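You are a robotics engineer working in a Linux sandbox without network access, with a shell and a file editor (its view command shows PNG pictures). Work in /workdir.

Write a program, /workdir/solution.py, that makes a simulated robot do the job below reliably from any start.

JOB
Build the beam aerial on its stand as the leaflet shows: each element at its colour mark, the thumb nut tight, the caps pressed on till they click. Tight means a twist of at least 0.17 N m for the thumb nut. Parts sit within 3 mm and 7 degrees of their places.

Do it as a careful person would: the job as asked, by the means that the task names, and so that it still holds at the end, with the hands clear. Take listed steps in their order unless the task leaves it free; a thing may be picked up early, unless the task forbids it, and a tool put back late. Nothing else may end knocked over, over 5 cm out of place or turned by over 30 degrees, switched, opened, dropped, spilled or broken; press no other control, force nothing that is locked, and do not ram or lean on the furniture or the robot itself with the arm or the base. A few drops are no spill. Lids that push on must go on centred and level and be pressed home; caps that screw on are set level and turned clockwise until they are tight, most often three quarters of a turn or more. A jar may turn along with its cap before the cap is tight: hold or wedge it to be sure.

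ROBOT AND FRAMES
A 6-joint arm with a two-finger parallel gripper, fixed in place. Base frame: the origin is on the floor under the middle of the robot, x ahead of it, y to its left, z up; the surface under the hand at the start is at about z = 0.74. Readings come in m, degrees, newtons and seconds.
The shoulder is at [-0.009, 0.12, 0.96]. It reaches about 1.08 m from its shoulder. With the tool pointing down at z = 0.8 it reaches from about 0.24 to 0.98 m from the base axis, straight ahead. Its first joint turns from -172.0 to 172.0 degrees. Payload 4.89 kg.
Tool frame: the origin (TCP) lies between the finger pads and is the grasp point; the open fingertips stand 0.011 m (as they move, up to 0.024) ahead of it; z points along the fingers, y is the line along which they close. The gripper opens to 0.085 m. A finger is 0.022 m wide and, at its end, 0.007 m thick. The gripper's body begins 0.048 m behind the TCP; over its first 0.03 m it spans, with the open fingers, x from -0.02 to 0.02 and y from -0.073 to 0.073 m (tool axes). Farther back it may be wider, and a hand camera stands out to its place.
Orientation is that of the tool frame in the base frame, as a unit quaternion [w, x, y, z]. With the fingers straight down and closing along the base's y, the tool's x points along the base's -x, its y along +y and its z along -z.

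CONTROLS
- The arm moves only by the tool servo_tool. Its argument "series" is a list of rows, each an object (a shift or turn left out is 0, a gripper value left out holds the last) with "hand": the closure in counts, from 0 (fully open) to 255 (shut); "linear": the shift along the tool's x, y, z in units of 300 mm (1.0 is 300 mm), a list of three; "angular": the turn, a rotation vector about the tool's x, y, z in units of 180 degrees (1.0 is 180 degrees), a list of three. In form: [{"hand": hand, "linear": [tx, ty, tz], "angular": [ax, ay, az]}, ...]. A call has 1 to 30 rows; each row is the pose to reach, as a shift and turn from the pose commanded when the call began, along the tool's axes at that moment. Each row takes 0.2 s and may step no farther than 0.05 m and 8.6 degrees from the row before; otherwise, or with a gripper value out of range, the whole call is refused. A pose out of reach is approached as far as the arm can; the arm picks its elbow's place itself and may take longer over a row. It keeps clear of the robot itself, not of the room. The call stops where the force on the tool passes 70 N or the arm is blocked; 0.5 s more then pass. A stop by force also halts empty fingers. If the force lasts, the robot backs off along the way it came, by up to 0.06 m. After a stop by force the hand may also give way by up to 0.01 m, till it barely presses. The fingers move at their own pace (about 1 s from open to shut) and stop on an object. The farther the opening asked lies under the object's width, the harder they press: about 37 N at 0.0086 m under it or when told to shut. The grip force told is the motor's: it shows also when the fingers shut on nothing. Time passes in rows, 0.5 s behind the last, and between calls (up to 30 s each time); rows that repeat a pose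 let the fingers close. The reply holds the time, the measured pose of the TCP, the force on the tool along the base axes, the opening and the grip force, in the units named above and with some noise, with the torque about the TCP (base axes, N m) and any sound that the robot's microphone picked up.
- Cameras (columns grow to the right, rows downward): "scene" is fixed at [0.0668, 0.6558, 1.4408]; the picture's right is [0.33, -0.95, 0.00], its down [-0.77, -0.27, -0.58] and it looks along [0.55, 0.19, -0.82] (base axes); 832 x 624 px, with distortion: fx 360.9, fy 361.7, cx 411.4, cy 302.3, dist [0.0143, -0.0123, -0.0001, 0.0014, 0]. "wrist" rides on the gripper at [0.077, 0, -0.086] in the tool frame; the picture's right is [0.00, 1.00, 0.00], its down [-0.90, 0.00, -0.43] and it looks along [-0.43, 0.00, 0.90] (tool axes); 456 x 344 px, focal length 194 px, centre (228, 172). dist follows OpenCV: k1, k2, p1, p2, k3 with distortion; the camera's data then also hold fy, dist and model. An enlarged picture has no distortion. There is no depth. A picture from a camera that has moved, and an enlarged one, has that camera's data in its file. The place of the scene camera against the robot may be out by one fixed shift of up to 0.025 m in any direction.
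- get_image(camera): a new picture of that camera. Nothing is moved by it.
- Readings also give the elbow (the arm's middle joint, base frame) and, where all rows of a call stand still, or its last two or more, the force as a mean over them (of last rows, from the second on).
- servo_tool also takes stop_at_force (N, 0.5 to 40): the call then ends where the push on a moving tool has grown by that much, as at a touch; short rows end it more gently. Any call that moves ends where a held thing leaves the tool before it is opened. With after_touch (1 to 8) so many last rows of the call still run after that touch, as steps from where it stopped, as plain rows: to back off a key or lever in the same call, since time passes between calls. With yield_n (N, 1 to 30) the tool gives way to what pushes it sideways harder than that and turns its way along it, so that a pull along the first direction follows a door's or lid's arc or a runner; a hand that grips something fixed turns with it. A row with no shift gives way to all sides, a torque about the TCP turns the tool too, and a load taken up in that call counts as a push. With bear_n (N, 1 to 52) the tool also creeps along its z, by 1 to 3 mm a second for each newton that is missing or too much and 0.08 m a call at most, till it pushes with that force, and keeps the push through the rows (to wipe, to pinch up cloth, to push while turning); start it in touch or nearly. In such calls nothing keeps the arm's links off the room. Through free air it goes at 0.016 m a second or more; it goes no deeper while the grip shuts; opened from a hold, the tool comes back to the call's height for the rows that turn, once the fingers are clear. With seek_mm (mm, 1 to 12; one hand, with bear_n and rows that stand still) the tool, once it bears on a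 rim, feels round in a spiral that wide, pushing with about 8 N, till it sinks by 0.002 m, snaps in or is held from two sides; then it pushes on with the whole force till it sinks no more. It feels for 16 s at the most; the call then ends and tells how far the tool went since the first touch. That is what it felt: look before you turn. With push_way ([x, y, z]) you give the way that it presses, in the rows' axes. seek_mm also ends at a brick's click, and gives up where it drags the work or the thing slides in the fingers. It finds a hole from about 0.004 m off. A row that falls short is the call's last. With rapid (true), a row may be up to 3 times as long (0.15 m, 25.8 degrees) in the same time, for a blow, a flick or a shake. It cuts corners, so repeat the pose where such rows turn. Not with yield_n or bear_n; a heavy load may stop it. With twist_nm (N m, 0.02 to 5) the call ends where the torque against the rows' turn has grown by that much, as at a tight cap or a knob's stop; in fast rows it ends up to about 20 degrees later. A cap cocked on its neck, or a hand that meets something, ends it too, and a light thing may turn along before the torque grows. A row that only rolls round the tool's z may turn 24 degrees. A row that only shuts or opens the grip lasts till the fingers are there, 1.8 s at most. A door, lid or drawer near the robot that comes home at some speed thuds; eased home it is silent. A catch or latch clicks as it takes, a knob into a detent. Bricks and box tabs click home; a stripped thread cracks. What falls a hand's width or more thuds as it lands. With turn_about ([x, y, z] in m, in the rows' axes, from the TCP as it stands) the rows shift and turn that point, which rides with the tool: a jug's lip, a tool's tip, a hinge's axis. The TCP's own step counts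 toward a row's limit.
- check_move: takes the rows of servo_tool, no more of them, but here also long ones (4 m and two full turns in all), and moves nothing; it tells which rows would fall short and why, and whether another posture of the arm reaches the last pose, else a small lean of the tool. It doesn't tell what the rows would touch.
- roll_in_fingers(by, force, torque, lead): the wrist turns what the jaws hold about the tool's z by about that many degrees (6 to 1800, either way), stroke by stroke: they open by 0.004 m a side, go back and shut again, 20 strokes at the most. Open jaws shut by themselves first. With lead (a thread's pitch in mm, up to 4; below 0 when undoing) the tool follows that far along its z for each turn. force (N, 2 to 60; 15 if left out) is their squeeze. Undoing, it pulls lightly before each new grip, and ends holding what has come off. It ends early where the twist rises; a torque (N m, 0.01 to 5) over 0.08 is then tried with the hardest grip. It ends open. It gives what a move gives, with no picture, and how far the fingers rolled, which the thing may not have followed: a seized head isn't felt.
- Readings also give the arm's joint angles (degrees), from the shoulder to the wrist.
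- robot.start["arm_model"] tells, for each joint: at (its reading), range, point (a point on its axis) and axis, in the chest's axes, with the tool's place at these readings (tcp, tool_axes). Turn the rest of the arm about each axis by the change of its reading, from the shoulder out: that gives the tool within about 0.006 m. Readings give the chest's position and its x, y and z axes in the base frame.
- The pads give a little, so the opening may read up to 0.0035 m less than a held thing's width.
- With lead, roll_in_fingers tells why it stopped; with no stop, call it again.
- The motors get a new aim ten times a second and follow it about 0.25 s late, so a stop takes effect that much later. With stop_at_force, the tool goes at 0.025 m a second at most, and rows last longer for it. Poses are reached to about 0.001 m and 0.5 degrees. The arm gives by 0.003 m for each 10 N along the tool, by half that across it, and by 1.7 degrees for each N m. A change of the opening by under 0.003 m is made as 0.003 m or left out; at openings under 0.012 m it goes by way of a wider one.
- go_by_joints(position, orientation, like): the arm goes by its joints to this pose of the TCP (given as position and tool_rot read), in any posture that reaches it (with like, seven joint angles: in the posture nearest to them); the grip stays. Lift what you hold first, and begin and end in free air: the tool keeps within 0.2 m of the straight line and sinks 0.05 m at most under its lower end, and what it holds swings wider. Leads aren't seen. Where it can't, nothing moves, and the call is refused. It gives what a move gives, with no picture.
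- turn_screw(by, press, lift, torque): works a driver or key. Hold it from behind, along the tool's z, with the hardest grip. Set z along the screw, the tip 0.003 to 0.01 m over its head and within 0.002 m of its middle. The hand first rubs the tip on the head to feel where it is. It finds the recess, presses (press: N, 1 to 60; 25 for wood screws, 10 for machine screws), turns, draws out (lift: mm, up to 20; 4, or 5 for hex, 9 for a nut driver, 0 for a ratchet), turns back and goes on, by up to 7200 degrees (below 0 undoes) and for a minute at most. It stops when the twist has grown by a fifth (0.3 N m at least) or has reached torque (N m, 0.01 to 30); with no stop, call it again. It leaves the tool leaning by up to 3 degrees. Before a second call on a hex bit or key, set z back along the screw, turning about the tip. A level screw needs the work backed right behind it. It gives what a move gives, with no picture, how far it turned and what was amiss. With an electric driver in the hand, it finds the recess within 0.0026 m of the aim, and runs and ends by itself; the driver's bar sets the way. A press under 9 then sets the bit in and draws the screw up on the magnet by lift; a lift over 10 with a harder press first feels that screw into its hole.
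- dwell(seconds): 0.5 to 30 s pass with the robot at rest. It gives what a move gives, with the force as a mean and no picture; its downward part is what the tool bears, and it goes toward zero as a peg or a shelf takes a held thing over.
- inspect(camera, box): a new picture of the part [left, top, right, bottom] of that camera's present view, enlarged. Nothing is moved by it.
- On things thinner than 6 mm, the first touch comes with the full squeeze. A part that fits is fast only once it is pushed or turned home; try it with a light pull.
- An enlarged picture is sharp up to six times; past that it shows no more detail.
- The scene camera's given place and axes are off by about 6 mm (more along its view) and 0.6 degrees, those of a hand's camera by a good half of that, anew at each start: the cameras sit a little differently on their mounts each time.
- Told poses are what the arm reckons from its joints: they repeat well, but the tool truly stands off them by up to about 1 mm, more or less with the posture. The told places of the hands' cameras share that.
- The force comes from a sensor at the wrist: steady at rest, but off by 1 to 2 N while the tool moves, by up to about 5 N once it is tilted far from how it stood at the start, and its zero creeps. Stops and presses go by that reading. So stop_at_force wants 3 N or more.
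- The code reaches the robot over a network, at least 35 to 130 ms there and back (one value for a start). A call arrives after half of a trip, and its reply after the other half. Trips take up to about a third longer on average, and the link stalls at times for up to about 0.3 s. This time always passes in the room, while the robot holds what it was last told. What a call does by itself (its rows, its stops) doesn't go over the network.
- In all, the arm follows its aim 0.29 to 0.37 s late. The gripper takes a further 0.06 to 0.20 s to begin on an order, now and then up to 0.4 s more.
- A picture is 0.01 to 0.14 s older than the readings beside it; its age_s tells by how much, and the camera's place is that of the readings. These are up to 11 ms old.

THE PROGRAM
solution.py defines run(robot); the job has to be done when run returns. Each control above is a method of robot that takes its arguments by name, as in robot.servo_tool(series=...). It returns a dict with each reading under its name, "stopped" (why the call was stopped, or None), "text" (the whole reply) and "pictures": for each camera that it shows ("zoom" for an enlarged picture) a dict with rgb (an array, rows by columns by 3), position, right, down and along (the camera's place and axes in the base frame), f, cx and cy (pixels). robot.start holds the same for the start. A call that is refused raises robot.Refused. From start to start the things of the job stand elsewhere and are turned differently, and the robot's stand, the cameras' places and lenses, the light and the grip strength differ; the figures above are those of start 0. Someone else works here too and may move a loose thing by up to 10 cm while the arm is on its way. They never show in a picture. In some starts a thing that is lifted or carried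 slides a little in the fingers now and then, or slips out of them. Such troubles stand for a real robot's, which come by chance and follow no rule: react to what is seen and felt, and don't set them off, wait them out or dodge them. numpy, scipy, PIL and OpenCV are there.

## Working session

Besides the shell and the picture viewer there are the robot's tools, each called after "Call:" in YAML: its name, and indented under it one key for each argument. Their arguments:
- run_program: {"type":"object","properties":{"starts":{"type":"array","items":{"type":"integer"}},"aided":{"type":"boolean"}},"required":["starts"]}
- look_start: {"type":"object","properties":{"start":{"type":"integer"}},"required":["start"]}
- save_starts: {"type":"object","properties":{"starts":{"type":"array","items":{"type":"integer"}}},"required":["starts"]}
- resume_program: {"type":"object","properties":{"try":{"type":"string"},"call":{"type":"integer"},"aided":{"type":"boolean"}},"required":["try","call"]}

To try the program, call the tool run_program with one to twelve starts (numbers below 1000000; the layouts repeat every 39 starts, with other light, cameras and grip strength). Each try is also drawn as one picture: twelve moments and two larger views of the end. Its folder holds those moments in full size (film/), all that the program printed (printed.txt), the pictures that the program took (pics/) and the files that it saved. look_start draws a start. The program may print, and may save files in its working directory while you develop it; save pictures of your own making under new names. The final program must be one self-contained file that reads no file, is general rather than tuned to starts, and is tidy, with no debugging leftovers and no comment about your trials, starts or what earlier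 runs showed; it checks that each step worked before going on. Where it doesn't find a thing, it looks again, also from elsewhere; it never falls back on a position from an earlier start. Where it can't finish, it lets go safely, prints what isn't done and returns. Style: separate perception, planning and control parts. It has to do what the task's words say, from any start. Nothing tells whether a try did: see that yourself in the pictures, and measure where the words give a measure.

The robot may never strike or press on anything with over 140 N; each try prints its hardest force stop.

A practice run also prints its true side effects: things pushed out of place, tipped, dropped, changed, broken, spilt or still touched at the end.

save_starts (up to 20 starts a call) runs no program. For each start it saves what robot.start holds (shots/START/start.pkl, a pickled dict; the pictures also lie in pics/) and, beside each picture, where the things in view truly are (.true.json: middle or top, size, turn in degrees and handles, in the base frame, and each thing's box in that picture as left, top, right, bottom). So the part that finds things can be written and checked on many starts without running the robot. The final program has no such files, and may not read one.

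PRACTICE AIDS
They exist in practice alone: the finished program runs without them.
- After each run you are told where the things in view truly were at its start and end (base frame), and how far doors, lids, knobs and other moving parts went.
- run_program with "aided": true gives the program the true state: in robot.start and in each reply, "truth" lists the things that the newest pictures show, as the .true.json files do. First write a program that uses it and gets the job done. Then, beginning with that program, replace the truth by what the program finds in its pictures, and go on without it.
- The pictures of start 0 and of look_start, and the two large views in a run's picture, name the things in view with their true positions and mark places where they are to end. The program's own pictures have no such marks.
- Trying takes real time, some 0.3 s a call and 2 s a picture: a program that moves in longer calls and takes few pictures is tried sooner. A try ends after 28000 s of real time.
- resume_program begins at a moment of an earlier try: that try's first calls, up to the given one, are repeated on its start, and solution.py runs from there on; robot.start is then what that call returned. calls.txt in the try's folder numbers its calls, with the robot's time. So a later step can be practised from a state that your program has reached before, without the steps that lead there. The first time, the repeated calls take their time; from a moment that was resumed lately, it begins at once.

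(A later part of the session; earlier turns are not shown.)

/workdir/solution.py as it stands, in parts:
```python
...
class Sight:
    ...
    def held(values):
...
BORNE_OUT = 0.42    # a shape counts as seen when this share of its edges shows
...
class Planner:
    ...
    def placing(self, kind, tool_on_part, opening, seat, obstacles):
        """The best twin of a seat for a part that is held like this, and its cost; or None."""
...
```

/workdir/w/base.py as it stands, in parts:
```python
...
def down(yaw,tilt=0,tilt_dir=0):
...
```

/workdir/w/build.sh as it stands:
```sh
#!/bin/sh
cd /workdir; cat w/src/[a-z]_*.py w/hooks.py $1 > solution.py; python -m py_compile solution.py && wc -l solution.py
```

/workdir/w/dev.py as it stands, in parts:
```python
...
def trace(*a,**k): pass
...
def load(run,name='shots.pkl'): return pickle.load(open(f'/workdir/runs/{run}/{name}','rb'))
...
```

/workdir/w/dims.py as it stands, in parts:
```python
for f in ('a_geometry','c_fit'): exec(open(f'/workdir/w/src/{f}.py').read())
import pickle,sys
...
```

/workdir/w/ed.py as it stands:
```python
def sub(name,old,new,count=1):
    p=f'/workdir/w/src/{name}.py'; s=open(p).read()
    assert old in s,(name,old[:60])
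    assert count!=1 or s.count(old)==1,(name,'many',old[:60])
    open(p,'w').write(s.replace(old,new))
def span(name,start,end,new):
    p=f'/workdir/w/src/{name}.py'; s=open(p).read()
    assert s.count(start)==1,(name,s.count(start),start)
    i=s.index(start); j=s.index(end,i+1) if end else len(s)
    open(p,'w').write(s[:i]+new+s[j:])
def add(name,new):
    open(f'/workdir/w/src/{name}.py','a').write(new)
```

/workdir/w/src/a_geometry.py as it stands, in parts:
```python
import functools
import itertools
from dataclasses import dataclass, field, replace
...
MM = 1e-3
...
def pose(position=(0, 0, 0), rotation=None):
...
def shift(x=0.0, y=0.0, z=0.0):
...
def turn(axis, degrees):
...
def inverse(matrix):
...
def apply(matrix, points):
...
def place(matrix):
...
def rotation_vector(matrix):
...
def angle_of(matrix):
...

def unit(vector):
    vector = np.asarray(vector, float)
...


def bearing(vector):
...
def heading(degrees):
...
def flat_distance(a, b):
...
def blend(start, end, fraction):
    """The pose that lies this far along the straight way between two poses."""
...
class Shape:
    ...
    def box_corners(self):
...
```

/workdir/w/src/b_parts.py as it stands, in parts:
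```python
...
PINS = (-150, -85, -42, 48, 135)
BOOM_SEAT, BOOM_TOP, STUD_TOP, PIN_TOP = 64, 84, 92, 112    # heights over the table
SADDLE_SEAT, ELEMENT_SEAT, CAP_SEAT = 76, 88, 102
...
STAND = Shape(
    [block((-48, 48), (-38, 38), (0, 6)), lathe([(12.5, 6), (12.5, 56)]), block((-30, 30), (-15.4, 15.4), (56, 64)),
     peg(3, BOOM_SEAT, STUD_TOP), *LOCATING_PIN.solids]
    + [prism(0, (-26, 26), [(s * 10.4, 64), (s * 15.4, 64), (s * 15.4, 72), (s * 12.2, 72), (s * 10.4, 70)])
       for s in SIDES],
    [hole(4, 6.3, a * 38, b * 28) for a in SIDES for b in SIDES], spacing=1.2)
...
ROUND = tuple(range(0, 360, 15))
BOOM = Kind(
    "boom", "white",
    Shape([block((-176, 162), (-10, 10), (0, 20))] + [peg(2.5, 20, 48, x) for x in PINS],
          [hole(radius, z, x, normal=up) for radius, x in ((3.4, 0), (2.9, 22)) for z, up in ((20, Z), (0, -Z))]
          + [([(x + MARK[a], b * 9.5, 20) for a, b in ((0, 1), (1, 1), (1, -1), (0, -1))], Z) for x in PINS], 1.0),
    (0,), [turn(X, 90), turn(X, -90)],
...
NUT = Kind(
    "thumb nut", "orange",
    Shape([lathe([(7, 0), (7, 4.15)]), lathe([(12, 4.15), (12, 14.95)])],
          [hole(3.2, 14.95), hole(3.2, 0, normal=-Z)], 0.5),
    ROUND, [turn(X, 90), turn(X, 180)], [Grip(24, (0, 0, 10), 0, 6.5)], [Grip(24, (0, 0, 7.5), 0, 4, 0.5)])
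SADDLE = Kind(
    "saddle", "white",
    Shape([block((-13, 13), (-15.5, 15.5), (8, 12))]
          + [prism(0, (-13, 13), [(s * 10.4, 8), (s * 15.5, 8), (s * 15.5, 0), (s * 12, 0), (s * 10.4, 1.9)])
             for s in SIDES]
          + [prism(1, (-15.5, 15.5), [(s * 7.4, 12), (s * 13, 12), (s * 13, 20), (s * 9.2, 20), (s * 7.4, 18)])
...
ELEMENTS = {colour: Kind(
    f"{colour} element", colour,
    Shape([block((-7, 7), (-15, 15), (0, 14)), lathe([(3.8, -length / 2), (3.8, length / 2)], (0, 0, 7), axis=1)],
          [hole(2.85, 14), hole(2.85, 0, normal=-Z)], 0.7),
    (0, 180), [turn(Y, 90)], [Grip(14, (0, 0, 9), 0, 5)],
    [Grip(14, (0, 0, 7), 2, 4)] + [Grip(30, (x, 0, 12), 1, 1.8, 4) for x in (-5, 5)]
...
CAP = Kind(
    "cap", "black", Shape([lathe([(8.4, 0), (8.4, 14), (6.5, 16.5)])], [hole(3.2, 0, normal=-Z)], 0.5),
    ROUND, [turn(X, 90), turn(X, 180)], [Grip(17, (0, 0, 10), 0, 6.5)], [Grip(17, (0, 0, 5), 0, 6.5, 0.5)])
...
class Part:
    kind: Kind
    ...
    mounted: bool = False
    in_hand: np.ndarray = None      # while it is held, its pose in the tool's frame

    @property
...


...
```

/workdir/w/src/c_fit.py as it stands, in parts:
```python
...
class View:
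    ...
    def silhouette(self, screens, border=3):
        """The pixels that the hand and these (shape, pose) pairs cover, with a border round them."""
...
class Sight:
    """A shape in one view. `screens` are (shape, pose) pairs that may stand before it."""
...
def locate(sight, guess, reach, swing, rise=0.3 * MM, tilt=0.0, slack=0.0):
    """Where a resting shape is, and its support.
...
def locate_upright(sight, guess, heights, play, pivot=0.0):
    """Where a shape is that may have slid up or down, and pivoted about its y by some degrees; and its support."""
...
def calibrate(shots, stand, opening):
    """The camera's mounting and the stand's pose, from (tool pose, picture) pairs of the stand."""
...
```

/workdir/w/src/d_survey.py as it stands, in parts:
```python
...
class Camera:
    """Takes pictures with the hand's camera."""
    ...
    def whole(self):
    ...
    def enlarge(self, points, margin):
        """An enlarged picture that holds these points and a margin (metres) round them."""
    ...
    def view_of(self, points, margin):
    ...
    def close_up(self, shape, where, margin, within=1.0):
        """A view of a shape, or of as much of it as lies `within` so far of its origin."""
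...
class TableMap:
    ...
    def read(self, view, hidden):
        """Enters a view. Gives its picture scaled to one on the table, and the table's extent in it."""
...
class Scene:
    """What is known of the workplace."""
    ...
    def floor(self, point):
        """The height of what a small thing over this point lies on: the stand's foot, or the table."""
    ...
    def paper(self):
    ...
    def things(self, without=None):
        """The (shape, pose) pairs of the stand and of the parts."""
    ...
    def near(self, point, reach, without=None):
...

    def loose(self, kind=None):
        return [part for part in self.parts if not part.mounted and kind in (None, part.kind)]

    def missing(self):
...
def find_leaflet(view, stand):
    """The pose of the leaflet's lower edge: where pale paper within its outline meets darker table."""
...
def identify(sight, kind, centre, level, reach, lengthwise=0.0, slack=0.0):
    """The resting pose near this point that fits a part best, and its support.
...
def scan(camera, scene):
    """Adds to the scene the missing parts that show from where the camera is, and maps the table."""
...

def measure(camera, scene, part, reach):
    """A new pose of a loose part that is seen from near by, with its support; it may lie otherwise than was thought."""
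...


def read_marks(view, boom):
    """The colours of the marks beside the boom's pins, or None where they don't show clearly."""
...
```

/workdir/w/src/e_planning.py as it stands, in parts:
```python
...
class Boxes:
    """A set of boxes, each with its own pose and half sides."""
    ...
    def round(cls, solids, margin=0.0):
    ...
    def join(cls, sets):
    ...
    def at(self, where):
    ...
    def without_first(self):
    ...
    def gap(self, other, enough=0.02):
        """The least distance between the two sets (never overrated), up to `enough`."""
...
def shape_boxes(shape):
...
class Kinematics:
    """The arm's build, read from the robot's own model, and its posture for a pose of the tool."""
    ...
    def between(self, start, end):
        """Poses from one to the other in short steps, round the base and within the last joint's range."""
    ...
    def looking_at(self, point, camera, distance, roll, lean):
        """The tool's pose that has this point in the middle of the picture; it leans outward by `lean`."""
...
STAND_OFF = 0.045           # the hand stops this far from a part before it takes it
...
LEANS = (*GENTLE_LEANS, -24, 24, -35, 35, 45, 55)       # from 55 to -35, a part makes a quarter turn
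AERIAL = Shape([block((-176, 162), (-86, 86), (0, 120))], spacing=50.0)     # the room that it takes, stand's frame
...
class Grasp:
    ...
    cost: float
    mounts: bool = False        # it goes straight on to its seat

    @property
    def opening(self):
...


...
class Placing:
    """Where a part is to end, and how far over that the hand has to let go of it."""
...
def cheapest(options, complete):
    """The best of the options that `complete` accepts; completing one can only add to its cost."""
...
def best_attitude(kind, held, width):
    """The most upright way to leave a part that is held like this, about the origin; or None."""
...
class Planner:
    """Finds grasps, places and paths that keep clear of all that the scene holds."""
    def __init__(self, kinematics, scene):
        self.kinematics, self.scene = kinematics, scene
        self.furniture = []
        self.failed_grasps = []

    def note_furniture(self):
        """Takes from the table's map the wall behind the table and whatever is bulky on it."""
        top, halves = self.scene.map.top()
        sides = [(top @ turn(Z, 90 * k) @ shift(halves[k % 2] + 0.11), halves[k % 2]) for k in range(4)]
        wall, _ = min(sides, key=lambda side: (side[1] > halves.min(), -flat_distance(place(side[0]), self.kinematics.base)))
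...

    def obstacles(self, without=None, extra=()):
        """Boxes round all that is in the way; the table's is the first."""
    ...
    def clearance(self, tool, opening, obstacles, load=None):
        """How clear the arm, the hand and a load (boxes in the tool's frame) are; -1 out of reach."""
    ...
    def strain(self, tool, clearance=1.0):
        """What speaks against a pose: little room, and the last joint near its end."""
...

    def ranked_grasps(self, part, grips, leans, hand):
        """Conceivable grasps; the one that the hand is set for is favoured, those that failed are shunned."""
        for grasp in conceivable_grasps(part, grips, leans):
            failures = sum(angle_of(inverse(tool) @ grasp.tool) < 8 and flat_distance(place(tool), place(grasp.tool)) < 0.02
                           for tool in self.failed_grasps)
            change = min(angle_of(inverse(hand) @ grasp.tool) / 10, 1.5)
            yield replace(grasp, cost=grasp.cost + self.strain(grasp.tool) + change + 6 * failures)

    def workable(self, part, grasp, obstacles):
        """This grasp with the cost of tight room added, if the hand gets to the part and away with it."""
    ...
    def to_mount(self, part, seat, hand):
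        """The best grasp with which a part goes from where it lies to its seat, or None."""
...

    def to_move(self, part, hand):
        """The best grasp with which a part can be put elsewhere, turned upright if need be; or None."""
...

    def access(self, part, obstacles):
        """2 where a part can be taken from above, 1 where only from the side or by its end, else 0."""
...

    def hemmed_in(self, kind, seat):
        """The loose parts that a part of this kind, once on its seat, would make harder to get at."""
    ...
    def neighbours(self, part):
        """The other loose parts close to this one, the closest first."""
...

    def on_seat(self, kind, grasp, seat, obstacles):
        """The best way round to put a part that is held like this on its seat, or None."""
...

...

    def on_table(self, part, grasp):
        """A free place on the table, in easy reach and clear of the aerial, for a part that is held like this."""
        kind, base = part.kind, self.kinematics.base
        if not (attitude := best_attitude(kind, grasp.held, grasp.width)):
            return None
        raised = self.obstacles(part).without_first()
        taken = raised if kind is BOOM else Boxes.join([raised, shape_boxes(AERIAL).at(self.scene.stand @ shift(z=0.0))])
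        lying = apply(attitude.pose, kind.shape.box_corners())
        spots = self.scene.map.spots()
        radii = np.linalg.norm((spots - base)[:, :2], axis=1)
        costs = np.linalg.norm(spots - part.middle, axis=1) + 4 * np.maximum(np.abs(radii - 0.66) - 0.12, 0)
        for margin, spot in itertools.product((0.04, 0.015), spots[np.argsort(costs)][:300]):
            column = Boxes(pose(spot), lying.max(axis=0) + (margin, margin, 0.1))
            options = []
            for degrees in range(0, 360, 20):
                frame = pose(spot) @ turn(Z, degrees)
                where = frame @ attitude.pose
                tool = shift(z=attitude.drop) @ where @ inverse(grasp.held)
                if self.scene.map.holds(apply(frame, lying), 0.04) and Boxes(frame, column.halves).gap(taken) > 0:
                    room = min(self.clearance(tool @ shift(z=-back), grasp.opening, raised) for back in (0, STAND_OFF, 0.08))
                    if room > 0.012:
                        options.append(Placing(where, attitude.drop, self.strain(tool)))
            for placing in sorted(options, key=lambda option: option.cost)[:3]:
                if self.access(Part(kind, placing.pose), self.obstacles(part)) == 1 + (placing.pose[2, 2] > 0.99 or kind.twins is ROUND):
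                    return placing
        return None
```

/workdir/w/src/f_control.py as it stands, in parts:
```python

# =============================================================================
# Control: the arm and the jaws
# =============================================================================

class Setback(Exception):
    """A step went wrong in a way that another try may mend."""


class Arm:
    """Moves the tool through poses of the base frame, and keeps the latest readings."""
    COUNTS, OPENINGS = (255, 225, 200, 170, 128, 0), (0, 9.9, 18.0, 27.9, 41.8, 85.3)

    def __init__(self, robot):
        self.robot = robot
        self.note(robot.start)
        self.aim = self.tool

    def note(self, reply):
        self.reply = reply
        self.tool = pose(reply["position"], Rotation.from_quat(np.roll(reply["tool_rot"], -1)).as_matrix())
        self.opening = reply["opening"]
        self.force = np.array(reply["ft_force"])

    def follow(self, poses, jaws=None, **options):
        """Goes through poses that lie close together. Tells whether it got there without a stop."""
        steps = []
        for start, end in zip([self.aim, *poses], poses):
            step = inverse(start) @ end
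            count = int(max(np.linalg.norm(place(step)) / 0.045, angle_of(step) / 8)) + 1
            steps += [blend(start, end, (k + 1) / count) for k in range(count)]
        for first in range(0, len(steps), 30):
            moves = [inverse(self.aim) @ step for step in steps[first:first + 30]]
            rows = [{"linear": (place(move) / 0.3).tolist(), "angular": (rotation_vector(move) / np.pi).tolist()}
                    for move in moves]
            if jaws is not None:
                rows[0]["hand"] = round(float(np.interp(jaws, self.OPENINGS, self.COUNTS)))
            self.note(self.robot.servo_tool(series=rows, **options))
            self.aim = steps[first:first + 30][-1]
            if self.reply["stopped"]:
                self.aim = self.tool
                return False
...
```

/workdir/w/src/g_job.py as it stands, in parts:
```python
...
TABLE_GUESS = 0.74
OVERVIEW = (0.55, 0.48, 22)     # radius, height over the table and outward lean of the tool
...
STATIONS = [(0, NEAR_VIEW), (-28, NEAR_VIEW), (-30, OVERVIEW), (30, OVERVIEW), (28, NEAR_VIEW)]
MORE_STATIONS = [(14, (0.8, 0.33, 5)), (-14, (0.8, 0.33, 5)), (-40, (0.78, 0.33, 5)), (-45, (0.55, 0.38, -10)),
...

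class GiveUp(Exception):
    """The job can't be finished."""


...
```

```bash
cd /workdir/w; cat > /tmp/e3.py <<'E'
exec(open('/workdir/w/ed.py').read())
sub('e_planning','''    mounts: bool = False        # it goes straight on to its seat
''','''    mounts: bool = False        # it goes straight on to its seat
    rights: bool = False        # it can be put down more upright than it lay
''')
span('e_planning','    def to_move(','    def access(','''    def to_move(self, part, hand, obstacles):
        """The best grasp with which a part can be put elsewhere, turned toward upright if need be; or None."""
        attitudes, options = {}, []
        for grasp in self.ranked_grasps(part, part.kind.grips + part.kind.other_grips, LEANS, hand):
            key = tuple(grasp.held.round(4).flat)
            if key not in attitudes:
                attitudes[key] = best_attitude(part.kind, grasp.held, grasp.width)
            if attitude := attitudes[key]:
                options.append(replace(grasp, cost=grasp.cost + attitude.cost,
                                       rights=attitude.pose[2, 2] > part.pose[2, 2] + 0.5))
        return cheapest(options, lambda grasp: self.workable(part, grasp, obstacles))

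''')
span('e_planning','    def on_table(',None,'''    def on_table(self, part, grasp):
        """A free place on the table, in easy reach and clear of the aerial, for a part that is held like this."""
        if not (attitude := best_attitude(part.kind, grasp.held, grasp.width)):
            return None
        now = self.obstacles(part).without_first()
        later = self.obstacles(part, [] if part.kind is BOOM else [(AERIAL, self.scene.stand)])
        corners = apply(attitude.pose, part.kind.shape.box_corners())

        def option(frame, margin):
            tool = shift(z=attitude.drop) @ frame @ attitude.pose @ inverse(grasp.held)
            column = Boxes(frame, corners.max(axis=0) + (margin, margin, 0.1))
            fits = (self.is_on_table(apply(frame, corners), 0.04) and column.gap(later.without_first()) > 0
                    and all(self.clearance(tool @ shift(z=-back), grasp.opening, now) > 0.012 for back in (0, STAND_OFF, 0.08)))
            return Placing(frame @ attitude.pose, attitude.drop, self.strain(tool)) if fits else None

        def is_handy(placing):
            parked = Part(part.kind, placing.pose)
            if placing.pose[2, 2] > 0.99:
                return self.access(parked, later) == 2
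            return (onward := self.to_move(parked, grasp.tool, later)) is not None and onward.rights

        spots = self.scene.map.spots()
        radii = np.linalg.norm((spots - self.kinematics.base)[:, :2], axis=1)
        costs = np.linalg.norm(spots - part.middle, axis=1) + 4 * np.maximum(np.abs(radii - 0.66) - 0.12, 0)
        for margin, spot in itertools.product((0.04, 0.015), spots[np.argsort(costs)][:300]):
            options = filter(None, (option(pose(spot) @ turn(Z, degrees), margin) for degrees in range(0, 360, 20)))
            if best := next(filter(is_handy, sorted(options, key=lambda placing: placing.cost)[:3]), None):
                return best
        return None

    def is_on_table(self, points, margin):
        top, halves = self.table
        return (np.abs(apply(inverse(top), points)[..., :2]) < halves - margin).all()
''')
sub('e_planning','''        self.furniture = []
''','''        self.table, self.furniture = None, []
''')
sub('e_planning','''        top, halves = self.scene.map.top()
''','''        top, halves = self.table = self.scene.map.top()
''')
sub('e_planning','''"""Takes from the table's map the wall behind the table and whatever is bulky on it."""''','''"""Takes from the map the table's extent, the wall behind it and whatever is bulky on it."""''')

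open('/workdir/w/src/f_control.py','w').write('''

# =============================================================================
# Control: the arm and the jaws
# =============================================================================

class Setback(Exception):
    """A step went wrong in a way that another try may mend."""


class Arm:
    """Moves the tool through poses of the base frame, and keeps the latest readings."""
    COUNTS, OPENINGS = (255, 225, 200, 170, 128, 0), (0, 9.9, 18.0, 27.9, 41.8, 85.3)

    def __init__(self, robot):
        self.robot = robot
        self.clicks = 0
        self.note(robot.start)
        self.aim = self.tool

    def note(self, reply):
        self.reply, self.stopped = reply, reply.get("stopped") or ""
        self.tool = pose(reply["position"], Rotation.from_quat(np.roll(reply["tool_rot"], -1)).as_matrix())
        self.opening = reply["opening"]
        self.force = np.array(reply["ft_force"])
        self.clicks += any(sound in str(reply.get("heard")) for sound in ("snap", "click"))

    def call(self, control, **arguments):
        try:
            self.note(control(**arguments))
        except self.robot.Refused as refusal:
            self.aim = self.tool
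            raise Setback(f"a move was refused: {refusal}") from refusal
        if "left the tool" in self.stopped:
            self.aim = self.tool
            raise Setback("the part slipped out of the fingers")

    def follow(self, poses, jaws=None, **options):
        """Goes through poses that lie close together. Tells whether it got there without a stop."""
        steps = []
        for start, end in zip([self.aim, *poses], poses):
            step = inverse(start) @ end
            count = int(max(np.linalg.norm(place(step)) / 0.045, angle_of(step) / 8)) + 1
            steps += [blend(start, end, (k + 1) / count) for k in range(count)]
        for first in range(0, len(steps), 30):
            moves = [inverse(self.aim) @ step for step in steps[first:first + 30]]
            rows = [{"linear": (place(move) / 0.3).tolist(), "angular": (rotation_vector(move) / np.pi).tolist()}
                    for move in moves]
            if jaws is not None:
                rows[0]["hand"] = round(float(np.interp(jaws, self.OPENINGS, self.COUNTS)))
            self.call(self.robot.servo_tool, series=rows, **options)
            self.aim = steps[first:first + 30][-1]
            if self.stopped or not is_close(self.tool, self.aim, 0.02, 6):
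                self.aim = self.tool
                return False
        return True

    def travel(self, poses):
        """Goes through free air and comes to rest at the last pose."""
        if not self.follow([*poses, poses[-1], poses[-1]]):
            raise Setback(f"the arm didn't get there: {self.stopped or 'it fell short'}")
        if not is_close(self.tool, self.aim, 1.5 * MM, 1.0):
            self.trim(1.0 * MM)

    def trim(self, tolerance):
        """Makes small moves until the readings show the tool at its aim."""
        goal = self.aim
        for _ in range(6):
            if is_close(self.tool, goal, tolerance, 0.4) or np.linalg.norm(self.force) > 12:
                break
            self.aim = self.tool
            self.follow([goal] * 3)
        if not is_close(self.tool, goal, 2 * MM, 1.5):
            self.aim = self.tool
            raise Setback("the hand is held off its aim")
        self.aim = goal

    def feel(self, goal, force):
        """Goes slowly and straight toward the goal. Tells whether it touched something before."""
        count = int(np.linalg.norm(place(goal) - place(self.aim)) / (2 * MM)) + 1
        return not self.follow([blend(self.aim, goal, (k + 1) / count) for k in range(count)], stop_at_force=force)

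    def slide(self, offset):
        """Goes straight by this offset (base frame), at an easy pace."""
        count = int(np.linalg.norm(offset) / 0.016) + 1
        self.travel([pose(np.multiply(offset, k / count)) @ self.aim for k in range(1, count + 1)])

    def back_off(self, distance):
        self.slide(-distance * self.aim[:3, 2])

    def set_jaws(self, opening):
        """Opens or shuts the jaws to so many millimetres; at zero they grip as hard as they can."""
        if not opening or abs(opening * MM - self.opening) > 1.5 * MM:
            self.follow([self.aim] * 3, jaws=opening)

    def seek(self):
        """Lets a held part that bears on a rim feel round for the way down."""
        self.follow([self.aim] * 3, bear_n=8, seek_mm=3, push_way=(-self.aim[2, :3]).tolist())
        self.aim = self.tool

    def roll(self, **options):
        """Turns what the jaws hold about the tool's axis. Tells how far the fingers rolled."""
        self.call(self.robot.roll_in_fingers, **options)
        self.aim = self.tool
        return abs(float(self.reply.get("fingers rolled", 0)))
''')
sub('a_geometry','''def unit(vector):''','''def is_close(first, second, distance, degrees):
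    step = inverse(first) @ second
    return np.linalg.norm(place(step)) < distance and angle_of(step) < degrees


def unit(vector):''')
sub('e_planning','''            failures = sum(angle_of(inverse(tool) @ grasp.tool) < 8 and flat_distance(place(tool), place(grasp.tool)) < 0.02
                           for tool in self.failed_grasps)
''','''            failures = sum(is_close(tool, grasp.tool, 0.02, 8) for tool in self.failed_grasps)
''')
E
python /tmp/e3.py; python - <<'E'
import pickle
c=pickle.load(open('/workdir/runs/013_start117/calls.pkl','rb'))
print(c[105][2]); print(c[378][2]['text'])
E
```

```text
{'stopped': 'the twist at the wrist rose to the torque asked for', 'text': 'time_s: 320.7\nposition: [0.4212, 0.52, 0.8527]\ntool_rot: [0.0, -0.556, 0.831, -0.004]\nft_force: [1.1, -0.6, -0.5]\nmean force: [0.81, -0.23, -0.33]\nft_torque: [0.1, 0.15, -0.01]\nopening: 0.0352\ngrip_force: 0.0\njoint angles: [43.2, 29.2, 0.0, 97.9, 127.0, 90.5, -24.4]\nelbow: [0.2059, 0.147, 1.331]\nchest position: [-0.0001, 0.0, 0.96]\nchest axes: [[1.0, 0.0, 0.0], [0.0, 1.0, 0.0], [0.0, 0.0, 1.0]]\nfingers rolled: 243.0\nstrokes: 4\nstopped: the twist at the wrist rose to the torque asked for', 'time_s': 320.7, 'position': [0.4212, 0.52, 0.8527], 'tool_rot': [0.0, -0.556, 0.831, -0.004], 'ft_force': [1.1, -0.6, -0.5], 'mean force': [0.81, -0.23, -0.33], 'ft_torque': [0.1, 0.15, -0.01], 'opening': 0.0352, 'grip_force': 0.0, 'joint angles': [43.2, 29.2, 0.0, 97.9, 127.0, 90.5, -24.4], 'elbow': [0.2059, 0.147, 1.331], 'chest position': [-0.0001, 0.0, 0.96], 'chest axes': [[1.0, 0.0, 0.0], [0.0, 1.0, 0.0], [0.0, 0.0, 1.0]], 'fingers rolled': 243.0, 'strokes': 4, 'truth': [{'name': 'aerial boom', 'centre': [0.416, 0.524, 0.828], 'size': [0.338, 0.02, 0.048], 'yaw': -45.0, 'tilt': 0,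 'foot_top_z': [0.804, 0.852]}, {'name': 'element saddle', 'centre': [0.447, 0.61, 0.75], 'size': [0.026, 0.031, 0.02], 'yaw': -107.0, 'tilt': 0, 'foot_top_z': [0.74, 0.76]}, {'name': 'red element', 'centre': [0.232, 0.765, 0.747], 'size': [0.014, 0.172, 0.014], 'yaw': -44.0, 'tilt': 0, 'foot_top_z': [0.74, 0.754]}, {'name': 'element saddle', 'centre': [0.822, 0.306, 0.75], 'size': [0.026, 0.031, 0.02], 'yaw': 130.0, 'tilt': 0, 'foot_top_z': [0.74, 0.76]}, {'name': 'gold element', 'centre': [0.151, 0.869, 0.747], 'size': [0.014, 0.163, 0.014], 'yaw': 105.0, 'tilt': 0, 'foot_top_z': [0.74, 0.754]}, {'name': 'element saddle', 'centre': [0.65, 0.289, 0.75], 'size': [0.026, 0.031, 0.02], 'yaw': -33.0, 'tilt': 0, 'foot_top_z': [0.74, 0.76]}, {'name': 'green element', 'centre': [0.31, 0.684, 0.747], 'size': [0.014, 0.153, 0.014], 'yaw': -79.0, 'tilt': 0, 'foot_top_z': [0.74, 0.754]}, {'name': 'element saddle', 'centre': [0.646, 0.128, 0.75], 'size': [0.026, 0.031, 0.02], 'yaw': -49.0, 'tilt': 0, 'foot_top_z': [0.74, 0.76]}, {'name': 'blue element', 'centre': [0.11, 0.71, 0.747], 'size': [0.014, 0.147, 0.014], 'yaw': -48.0, 'tilt': 0, 'foot_top_z': [0.74, 0.754]}, {'name': 'element saddle', 'centre': [0.698, 0.535, 0.75], 'size': [0.026, 0.031, 0.02], 'yaw': -68.0, 'tilt': 0, 'foot_top_z': [0.74, 0.76]}, {'name': 'purple element', 'centre': [0.184, 0.6, 0.747], 'size': [0.014, 0.141, 0.014], 'yaw': -73.0, 'tilt': 0, 'foot_top_z': [0.74, 0.754]}, {'name': 'thumb nut', 'centre': [0.421, 0.52, 0.831], 'size': [0.023, 0.023, 0.015], 'yaw': 157.0, 'tilt': 0, 'foot_top_z': [0.824, 0.839]}, {'name': 'keeper cap', 'centre': [0.584, 0.487, 0.748], 'size': [0.017, 0.017, 0.017], 'yaw': -60.0, 'tilt': 0, 'foot_top_z': [0.74, 0.757]}, {'name': 'keeper cap', 'centre': [0.68, 0.476, 0.748],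 'size': [0.017, 0.017, 0.017], 'yaw': -75.0, 'tilt': 0, 'foot_top_z': [0.74, 0.757]}, {'name': 'keeper cap', 'centre': [0.711, 0.293, 0.748], 'size': [0.017, 0.017, 0.017], 'yaw': 145.0, 'tilt': 0, 'foot_top_z': [0.74, 0.757]}, {'name': 'keeper cap', 'centre': [0.856, 0.441, 0.748], 'size': [0.017, 0.017, 0.017], 'yaw': 91.0, 'tilt': 0, 'foot_top_z': [0.74, 0.757]}], 'pictures': {}}
time_s: 754.6
position: [0.5061, 0.5219, 0.9247]
tool_rot: [-0.097, -0.309, 0.945, -0.034]
ft_force: [2.0, -0.1, 0.4]
ft_torque: [0.02, 0.28, -0.03]
opening: 0.0
grip_force: 23.2
joint angles: [38.1, 36.3, 0.0, 71.6, 96.1, 89.8, 1.9]
elbow: [0.253, 0.1609, 1.3029]
joints allow a turn about the tool's z of: [170.0, -170.0]
chest position: [-0.0002, 0.0, 0.96]
chest axes: [[1.0, 0.0001, 0.0], [-0.0001, 1.0, 0.0], [0.0, 0.0, 1.0]]
heard: thud
stopped in row 7: the held thing left the tool; the commanded pose is now the measured one
```

```bash
cd /workdir/w; cat > /tmp/e4.py <<'E'
exec(open('/workdir/w/ed.py').read())
sub('b_parts','''    in_hand: np.ndarray = None      # while it is held, its pose in the tool's frame
''','')
span('e_planning','    def on_seat(','    def on_table(','''    def drop_for(self, tool, grasp, obstacles):
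        """How far over this pose the fingers have room to let go, or None."""
        return next((drop for drop in np.arange(0, 6.1, 0.5) * MM
                     if all(self.clearance(shift(z=drop) @ tool, opening, obstacles) > 0.4 * MM
                            for opening in (grasp.opening, grasp.width))), None)

    def on_seat(self, kind, grasp, seat, obstacles):
        """The best way round to put a part that is held like this on its seat, or None."""
        def complete(placing):
            tool = placing.pose @ inverse(grasp.held)
            room = min(self.clearance(shift(z=height) @ tool, grasp.opening, obstacles) for height in (0.03, 0.06))
            if room < 2.5 * MM or (drop := self.drop_for(tool, grasp, obstacles)) is None:
                return None
            return Placing(placing.pose, drop, self.strain(tool, room) + 0.3 * drop / MM)

        twins = [seat @ turn(Z, twin) for twin in kind.twins]
        return cheapest([Placing(twin, 0.0, self.strain(twin @ inverse(grasp.held))) for twin in twins], complete)

''')
sub('d_survey','''    def loose(self, kind=None):''','''    def seat_pose(self, pin, height):
        """The pose of a part that sits so far along the boom and so high over the table (millimetres)."""
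        boom = self.boom().pose if self.boom() and height > BOOM_SEAT else self.stand @ shift(z=BOOM_SEAT * MM)
        return boom @ shift(pin * MM, 0, (height - BOOM_SEAT) * MM)

    def loose(self, kind=None):''')
span('d_survey','def measure(','def read_marks','''def sight_of(camera, scene, part, where, margin):
    """A close view of a part that is thought to be at this pose."""
    view = camera.close_up(part.kind.shape, where, margin, 0.07)
    return Sight(view, part.kind.shape, scene.near(apply(where, part.kind.shape.middle), 0.2, part))


def measure_lying(camera, scene, part, reach):
    """The pose of a loose part that is near by, and its support; it may lie otherwise than was thought."""
    sight = sight_of(camera, scene, part, part.pose, reach + 0.004)
    lengthwise = bearing(part.pose[:3, part.kind.shape.sides.argmax()])
    found = identify(sight, part.kind, part.middle, scene.floor(part.middle), reach, lengthwise)
    trace("look", part.kind.name, (apply(found[0], part.kind.shape.middle) - part.middle) / MM, round(found[0][2, 2]), found[1], view=sight.view, items=[(part.kind.shape, found[0], sight.screens)])
    return found


def measure_gripped(camera, scene, part, guess):
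    """The pose in the hand of a part that is gripped but not yet lifted, and its support."""
    sight = sight_of(camera, scene, part, guess, 0.008)
    where, support = locate(sight, guess, 3 * MM, 0 if part.kind.twins is ROUND else 2)
    trace("gripped", part.kind.name, apply(pose(rotation=sight.view.tool[:3, :3].T), place(where) - place(guess)) / MM, np.degrees(rotation_vector(inverse(guess) @ where))[2], support, view=sight.view, items=[(part.kind.shape, where, sight.screens)])
    return inverse(sight.view.tool) @ where, support


def measure_carried(camera, scene, part, held):
    """The pose in the hand of a part that hangs upright and may have slid, and its support."""
    sight = sight_of(camera, scene, part, camera.arm.tool @ held, 0.01)
    where, support = locate_upright(sight, sight.view.tool @ held, (-7 * MM, 5 * MM), 0.15 * MM, 3 * (part.kind is BOOM))
    trace("carried", part.kind.name, (place(inverse(sight.view.tool) @ where) - place(held)) / MM, np.degrees(rotation_vector(inverse(sight.view.tool @ held) @ where)), support, view=sight.view, items=[(part.kind.shape, where, sight.screens)])
    return inverse(sight.view.tool) @ where, support


def measure_seat(camera, scene, seat, carried=()):
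    """Where a seat truly is, going by the stand or the boom right round it; `carried` may hide some of that."""
    boom = scene.boom()
    on_stand = not boom or flat_distance(place(seat), place(scene.stand)) < 0.01
    shape, where = (STAND, scene.stand) if on_stand else (BOOM.shape, boom.pose)
    view = camera.view_of(apply(seat, [(x, y, 0) for x in (-0.05, 0.05) for y in (-0.03, 0.03)]), 0.005)
    screens = [(part.kind.shape, part.pose) for part in scene.parts if part.mounted and part.kind.shape is not shape]
    sight = Sight(view, shape, [*screens, *carried])
    found, support = locate(sight, where, 3 * MM, 1.0, 0.7 * MM)
    trace("seat", apply(pose(rotation=view.tool[:3, :3].T), place(found @ inverse(where) @ seat) - place(seat)) / MM, np.degrees(rotation_vector(found @ inverse(where)))[2], support, view=view, items=[(shape, found, sight.screens)])
    return found @ inverse(where) @ seat if support > 0.8 * BORNE_OUT else seat


def measure_on_pin(camera, scene, part, seat):
    """The pose of a part that is on its pin, all the way down or not, and its support."""
    sight = sight_of(camera, scene, part, shift(z=0.005) @ seat, 0.015)
    found = locate_upright(sight, seat, (-3 * MM, 14 * MM), 0.5 * MM)
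    if found[1] < BORNE_OUT and part.kind.twins is not ROUND:
        askew = locate(sight, shift(z=8 * MM) @ seat, 2 * MM, 90, 2 * MM)
        found = max(found, askew, key=lambda option: option[1])
    trace("on pin", part.kind.name, (place(found[0]) - place(seat)) / MM, angle_of(inverse(seat) @ found[0]), found[1], view=sight.view, items=[(part.kind.shape, found[0], sight.screens)])
    return found


''')

s=open('/workdir/w/src/g_job.py').read()
head=s[:s.index('class GiveUp')]
open('/workdir/w/src/g_job.py','w').write(head.rstrip()+'''

TIGHT = 0.25                    # newton metres on the thumb nut: half as much again as is asked
PITCH = 1.25                    # of its thread, millimetres
PRESSES = (16, 26, 36)          # newtons on a cap, from try to try
TOUCH = 6                       # newtons at which a feeling move ends
HOME = 3.5 * MM                 # a part that stands less high over its seat hangs on nothing
MOST_STEPS = 18                 # for one seat


class GiveUp(Exception):
    """The job can't be finished."""


@dataclass(eq=False)
class Seat:
    """A place on the aerial: so far along the boom and so high over the table (millimetres)."""
    kind: Kind
    pin: float
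    height: float
    part: Part = None           # what is on the pin
    grasp: Grasp = None         # with which it was brought
    presses: int = 0
    fast: bool = False          # the nut is tight, the cap has clicked
    done: bool = False

    def __str__(self):
        return self.kind.name + (f" on pin {PINS.index(self.pin) + 1}" if self.pin in PINS else "")


class Workplace:
    """Gets the hand about, and keeps the scene up to date."""

    def __init__(self, robot):
        self.arm = Arm(robot)
        self.camera = Camera(robot, self.arm)
        self.kinematics = Kinematics(robot.start)
        self.scene = self.planner = self.azimuth = None
        self.held = self.grasp = None       # the part in the hand, and how it is held
        self.lost_at = None                 # where a part has just gone missing

    # ---- getting about ----

    def station(self, azimuth, view, level):
        radius, height, lean = view
        position = np.r_[(self.kinematics.base + radius * heading(azimuth))[:2], level + height]
        return self.kinematics.tool(position, apply(turn(Z, azimuth) @ turn(Y, -lean), -Z), 0)

    def load(self):
        return shape_boxes(self.held.kind.shape).at(self.grasp.held) if self.held else None

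    def try_to_go(self, goal):
        path = self.planner.path(self.arm.aim, goal, self.arm.opening / MM, self.planner.obstacles(self.held), self.load())
        if path:
            self.arm.travel(path)
        return bool(path)

    def go(self, goal):
        if not self.try_to_go(goal):
            raise Setback("there is no clear way")

    def look_at(self, point, distance):
        """Brings the camera over a point."""
        for roll, lean in ((0, 0), (0, 20), (90, 0), (-90, 0), (0, 40)):
            if self.try_to_go(self.kinematics.looking_at(point, self.camera.mounting.on_tool, distance, roll, lean)):
                return
        raise Setback("there is no place to look from")

    def get_clear(self):
        """Lifts the hand where a setback has left it close to something."""
        obstacles = self.planner.obstacles(self.held)
        if self.planner.clearance(self.arm.aim, self.arm.opening / MM, obstacles, self.load()) < 3 * MM:
            self.arm.feel(shift(z=STAND_OFF) @ self.arm.aim, 2 * TOUCH)

    # ---- looking round ----

    def overlook(self, azimuth):
        """Goes to the high view of the table, by a way that passes over everything on it."""
        above = self.station(bearing(place(self.arm.aim) - self.kinematics.base), OVERVIEW, TABLE_GUESS)
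        self.arm.travel(self.kinematics.between(self.arm.aim, above)
                        + self.kinematics.between(above, self.station(azimuth, OVERVIEW, TABLE_GUESS)))

    def find_stand(self):
        """Finds the stand and the leaflet, and calibrates the camera on the stand."""
        start = bearing(place(self.arm.tool) - self.kinematics.base)
        self.arm.set_jaws(85)
        for swing in (0, 35, -35, 70, -70, 105, -105):
            self.overlook(np.clip(start + swing, -140, 140))
            if (stand := find_stand(self.camera, TABLE_GUESS)) is not None:
                break
        else:
            raise Setback("the stand isn't to be seen")
        self.azimuth = bearing(place(stand) - self.kinematics.base)
        self.overlook(self.azimuth)
        self.take_stock(stand)
        shots = []
        for distance, roll, lean in CALIBRATION_VIEWS:
            goal = self.kinematics.looking_at(place(stand) + 0.05 * Z, self.camera.mounting.on_tool, distance, roll, lean)
            if self.try_to_go(goal):
                self.arm.follow([goal])
                shots.append((self.arm.tool, self.camera.enlarge(apply(stand, STAND.box_corners()), 0.012)))
        if len(shots) < 5:
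            raise Setback("the camera can't get round the stand")
        mounting, stand, support = calibrate(shots, stand, self.arm.opening)
        trace("calibrated", len(shots), place(stand), bearing(stand[:3, 0]), support, mounting.drift, place(mounting.correction), mounting.lens)
        if support < 0.8 * BORNE_OUT:
            raise Setback("the stand doesn't show clearly")
        self.camera.mounting = mounting
        self.go(self.station(self.azimuth, OVERVIEW, self.scene.level))
        self.take_stock(stand)

    def take_stock(self, stand):
        view = self.camera.whole()
        self.scene = Scene(stand, find_leaflet(view, stand))
        self.planner = Planner(self.kinematics, self.scene)
        self.scene.map.read(view, view.silhouette(self.scene.things() + self.scene.paper()))
        trace("leaflet", view=view, items=self.scene.paper()[:1] + self.scene.things())

    def survey(self, stations, wanted=None):
        """Scans the table from these stations; with `wanted`, only till no part of that kind is missing."""
        for swing, view in stations:
            if wanted and wanted not in self.scene.missing():
                return
            if self.try_to_go(self.station(self.azimuth + swing, view, self.scene.level)):
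                self.arm.set_jaws(85)
                scan(self.camera, self.scene)

    def prepare(self):
        self.find_stand()
        self.survey(STATIONS)
        for kind in self.scene.missing():
            self.survey(MORE_STATIONS, kind)
        self.planner.note_furniture()
        trace("scene", scene=self.scene, planner=self.planner, mounting=self.camera.mounting)

    def strike(self, part, point):
        """Takes a part off the scene that isn't where it was thought to be."""
        self.scene.parts.remove(part)
        self.lost_at = part.kind, np.r_[point[:2], self.scene.level]

    def look_round(self):
        """Looks for the part that has just gone missing: near by first, then all over the table."""
        (kind, point), self.lost_at = self.lost_at, None
        self.look_at(point, 0.36)
        self.arm.set_jaws(85)
        scan(self.camera, self.scene)
        self.survey(STATIONS, kind)

    def look_again(self, part, reach=0.008):
        where, support = measure_lying(self.camera, self.scene, part, reach)
        if support < BORNE_OUT:
            self.strike(part, part.middle)
            raise Setback(f"the {part.kind.name} isn't where it was")
        part.pose = where


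class Handler(Workplace):
    """Takes parts and puts them down."""

    def approach(self, part, choose):
        """Brings the hand before a part, for the grasp that `choose` gives once the part is measured from there."""
        for looks in range(5):
            if (grasp := choose()) is None:
                return None
            stand_off = grasp.tool @ shift(z=-STAND_OFF)
            self.arm.set_jaws(grasp.opening)
            if looks and is_close(self.arm.aim, stand_off, 4 * MM, 4):
                return grasp
            trace("grasp", part.kind.name, grasp.width, grasp.cost, grasp.mounts, grasp.rights, grasp.tool[:3, 2], self.kinematics.roll(grasp.tool))
            with self.planner.noting_failure(grasp):
                self.go(stand_off)
            self.look_again(part)
        raise Setback(f"the {part.kind.name} doesn't lie still")

    def close_on(self, part, grasp):
        """From the stand-off, grips a part; the fingers must shut to its width."""
        with self.planner.noting_failure(grasp):
            self.arm.travel([grasp.tool @ shift(z=-0.025)])
            self.arm.trim(0.7 * MM)
            if not self.arm.feel(grasp.tool, TOUCH) or is_close(self.arm.tool, grasp.tool, 2.5 * MM, 2):
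                self.arm.set_jaws(0)
                if -3.5 < self.arm.opening / MM - grasp.width < 2:
                    self.held, self.grasp = part, grasp
                    return
            self.arm.set_jaws(grasp.opening)
            self.arm.back_off(STAND_OFF)
            raise Setback(f"the fingers didn't get round the {part.kind.name}")

    def pick_up(self, part, grasp):
        self.close_on(part, grasp)
        held, support = measure_gripped(self.camera, self.scene, part, grasp.tool @ grasp.held)
        if support > 0.8 * BORNE_OUT:
            self.grasp = replace(grasp, held=held)
        self.arm.back_off(STAND_OFF)

    def let_go(self, where):
        self.arm.set_jaws(self.grasp.opening)
        self.held.pose, self.held = where, None
        self.arm.back_off(STAND_OFF)

    def put_down(self, grasp):
        """Leaves the held part on a free place of the table, as upright as this grasp allows."""
        part = self.held
        if (placing := self.planner.on_table(part, grasp)) is None:
            raise GiveUp(f"there is no room to put the {part.kind.name} down")
        tool = placing.pose @ inverse(grasp.held)
        trace("put down", part.kind.name, place(placing.pose), placing.pose[2, 2], placing.drop, tool[:3, 2])
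        self.go(shift(z=placing.drop + 0.02) @ tool)
        self.arm.feel(shift(z=placing.drop or -MM) @ tool, TOUCH - 1)
        self.let_go(placing.pose)
        self.look_again(part, 0.012)

    def relocate(self, part):
        """Puts a part where it is easier to get at, turned toward upright. Tells whether that could be begun."""
        grasp = self.approach(part, lambda: self.planner.to_move(part, self.arm.aim, self.planner.obstacles(part)))
        if grasp:
            self.pick_up(part, grasp)
            self.put_down(grasp)
        return grasp is not None


class Builder(Handler):
    """Fills the aerial's seats in the leaflet's order."""

    def __init__(self, robot):
        super().__init__(robot)
        self.seats = [Seat(BOOM, 0, BOOM_SEAT), Seat(NUT, 0, BOOM_TOP), *(Seat(SADDLE, pin, SADDLE_SEAT) for pin in PINS),
                      *(Seat(kind, pin, ELEMENT_SEAT) for pin, kind in zip(PINS, ELEMENTS.values())),
                      *(Seat(CAP, pin, CAP_SEAT) for pin in PINS)]

    def pose_of(self, seat):
        return self.scene.seat_pose(seat.pin, seat.height)

    # ---- one part ----

    def check_hold(self):
        """Measures how the carried part sits between the pads; gives up on one that sits badly."""
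        held, support = measure_carried(self.camera, self.scene, self.held, self.grasp.held)
        self.grasp = replace(self.grasp, held=held) if support > 0.7 * BORNE_OUT else self.grasp
        if support < 0.7 * BORNE_OUT or not -3.5 < self.arm.opening / MM - self.grasp.width < 2:
            raise Setback(f"the {self.held.kind.name} has shifted in the fingers")

    def lower(self, seat, goal, where, seek=False):
        """Lowers the held part on to its seat, which shows at `where`. Tells whether it went on."""
        tool = where @ inverse(self.grasp.held)
        drop = self.planner.drop_for(goal @ inverse(self.grasp.held), self.grasp, self.planner.obstacles(self.held))
        if drop is None:
            raise Setback(f"the fingers have no room at the seat of the {seat}")
        allowed = drop + HOME + (STUD_TOP - BOOM_TOP) * MM * (seat.kind is NUT)
        bottom = shift(z=drop if drop > MM else -2 * MM) @ tool
        self.arm.feel(bottom, TOUCH)
        if seek and self.arm.tool[2, 3] - tool[2, 3] > allowed:
            self.arm.seek()
            self.arm.feel(shift(z=bottom[2, 3] - self.arm.aim[2, 3]) @ self.arm.aim, TOUCH)
        trace("down", seat, drop / MM, (place(self.arm.tool) - place(tool)) / MM, self.arm.force)
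        return self.arm.tool[2, 3] - tool[2, 3] < allowed

    def mount(self, seat):
        """Carries the held part over its seat, lines it up by sight and puts it on."""
        part = self.held
        placing = self.planner.on_seat(part.kind, self.grasp, self.pose_of(seat), self.planner.obstacles(part))
        if placing is None:
            raise Setback(f"the hand has no room at the seat of the {seat}")
        top = (PIN_TOP if seat.pin else STUD_TOP) - seat.height
        hover = shift(z=(PIN_TOP + 13 - seat.height) * MM) @ placing.pose @ inverse(self.grasp.held)
        self.go(hover)
        clicks = self.arm.clicks
        for attempt in range(3):
            self.check_hold()
            slid = np.linalg.norm(place(self.grasp.held) - place(seat.grasp.held))
            if slid > 5.5 * MM:
                raise Setback(f"the {part.kind.name} has slid too far in the fingers")
            where = measure_seat(self.camera, self.scene, placing.pose, [(part.kind.shape, self.arm.tool @ self.grasp.held)])
            self.arm.travel([shift(z=(top + 4) * MM) @ where @ inverse(self.grasp.held)])
            self.arm.trim(0.45 * MM)
            if self.lower(seat, placing.pose, where, seek=attempt > 0):
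                return self.send_home(seat, placing.pose, where, clicks)
            self.arm.slide((hover[2, 3] - self.arm.aim[2, 3]) * Z)
        raise Setback(f"the {seat} doesn't go on")

    def send_home(self, seat, goal, where, clicks):
        """Fastens the held part that is on its pin, lets go of it and looks at how it sits."""
        seat.part, self.held.mounted = self.held, True
        try:
            if seat.kind is NUT:
                seat.fast = self.tighten(where @ inverse(seat.grasp.held))
            elif seat.kind is CAP:
                force = PRESSES[min(seat.presses, len(PRESSES) - 1)]
                self.arm.feel(shift(z=-(4 + 0.3 * force) * MM) @ where @ inverse(self.grasp.held), force)
                seat.presses += 1
        finally:
            self.let_go(goal)
        if seat.kind is not NUT:
            seat.fast = seat.fast or seat.kind is not CAP or self.arm.clicks > clicks
        self.inspect(seat, where)

    def tighten(self, tool):
        """Runs the nut down its thread; `tool` is the hand's pose at the end. Tells whether it came tight."""
        for _ in range(6):
            height = self.arm.tool[2, 3] - tool[2, 3]
            rolled = self.arm.roll(by=1800, force=25, torque=TIGHT, lead=PITCH)
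            trace("rolled", rolled, (place(self.arm.tool) - place(tool)) / MM, self.arm.stopped)
            if self.arm.stopped:
                return "rose to the torque" in self.arm.stopped
            height = max(1.5 * MM, height - rolled / 360 * PITCH * MM)
            self.arm.travel([pose(place(tool) + height * Z, self.arm.aim[:3, :3])])
        return False

    def inspect(self, seat, where):
        """Looks, from near by, whether the part on a pin is there and all the way down."""
        part = seat.part
        found, support = measure_on_pin(self.camera, self.scene, part, where)
        if support < 0.8 * BORNE_OUT:
            seat.part, seat.fast = None, False
            self.strike(part, place(where))
            raise Setback(f"the {seat} isn't on its pin")
        sits = found[2, 3] - where[2, 3] < HOME
        seat.done = sits and seat.fast
        part.pose = self.pose_of(seat) @ inverse(where) @ (where if sits else found) @ pose()

    def finish(self, seat):
        """Takes hold again of a part that is on its pin but not home."""
        raise GiveUp(f"the {seat} isn't home")

    def fetch(self, seat):
        """Mounts the handiest loose part, or takes a step toward making one handy."""
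        def choose(part):
            return (self.planner.to_mount(part, self.pose_of(seat), self.arm.aim)
                    or self.planner.to_move(part, self.arm.aim, self.planner.obstacles(part)))

        parts = sorted(self.scene.loose(seat.kind), key=lambda part: (part.pose[2, 2] < 0.99, flat_distance(part.middle, place(self.scene.stand))))
        for part in parts:
            if grasp := self.approach(part, functools.partial(choose, part)):
                self.pick_up(part, grasp)
                seat.grasp = grasp
                return self.mount(seat) if grasp.mounts else self.put_down(grasp)
        if not any(self.relocate(other) for part in parts for other in self.planner.neighbours(part)):
            raise GiveUp(f"the {seat.kind.name} lies where the hand can't get at it")

    # ---- the whole ----

    def advance(self, seat):
        """Takes the next step that this seat needs."""
        if self.held and self.arm.opening < 2 * MM:
            self.strike(self.held, place(self.arm.tool))
            self.held = None
        self.get_clear()
        if self.held:
            self.put_down(self.grasp)
        elif self.lost_at:
            self.look_round()
        elif seat.part:
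            self.finish(seat)
        elif not self.scene.loose(seat.kind):
            self.survey(STATIONS + MORE_STATIONS, seat.kind)
            if not self.scene.loose(seat.kind):
                raise GiveUp(f"the {seat.kind.name} isn't to be found")
        elif not any(self.relocate(part) for part in self.planner.hemmed_in(seat.kind, self.pose_of(seat))):
            self.fetch(seat)

    def fill(self, seat):
        for _ in range(MOST_STEPS):
            if seat.done:
                return
            try:
                self.advance(seat)
            except Setback as setback:
                print(f"{seat}: {setback}; trying again")
                trace("SETBACK", seat, setback)
        if not seat.done:
            raise GiveUp(f"the {seat} took too many tries")

    def study_boom(self):
        """Measures the boom as it is clamped, and gives each element the pin with its colour mark."""
        boom = self.scene.boom()
        self.look_at(boom.middle, 0.26)
        sight = Sight(self.camera.close_up(BOOM.shape, boom.pose, 0.01), BOOM.shape, self.scene.near(boom.middle, 0.1, boom))
        where, support = locate(sight, boom.pose, 2 * MM, 1.5, 0.3 * MM)
        trace("boom", (place(where) - place(boom.pose)) / MM, np.degrees(rotation_vector(inverse(boom.pose) @ where))[2], support, view=sight.view, items=[(BOOM.shape, where, sight.screens)])
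        if support > BORNE_OUT:
            boom.pose = pose(place(boom.pose), where[:3, :3])
        for seat, colour in zip((seat for seat in self.seats if seat.height == ELEMENT_SEAT), read_marks(sight.view, where) or ()):
            seat.kind = ELEMENTS[colour]

    def build(self):
        for seat in self.seats:
            self.fill(seat)
            if seat.kind is NUT:
                self.study_boom()

    def withdraw(self):
        self.go(self.station(self.azimuth, OVERVIEW, self.scene.level))


def run(robot):
    builder = Builder(robot)
    try:
        builder.prepare()
        builder.build()
    except (GiveUp, Setback) as reason:
        print(f"Stopping: {reason}.")
        trace("GIVE UP", reason)
    builder.withdraw()
    undone = [str(seat) for seat in builder.seats if not seat.done]
    print("Not done: " + ", ".join(undone) if undone else "The aerial is built.")
''')
sub('e_planning','''    def ranked_grasps(''','''    @contextlib.contextmanager
    def noting_failure(self, grasp):
        try:
            yield
        except Setback:
            self.failed_grasps.append(grasp.tool)
            raise

    def ranked_grasps(''')
sub('a_geometry','import functools\n','import contextlib\nimport functools\n')
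E
python /tmp/e4.py
cat > exp_survey.py <<'E'
def _run(robot):
    job = Builder(robot); job.prepare()
E
sh build.sh w/exp_survey.py; python -c "
exec(open('/workdir/w/dev.py').read()); print('ok')"
```

```text
1969 solution.py
ok
```

```bash
cd /workdir/w; sh build.sh
```

```text
1967 solution.py
```

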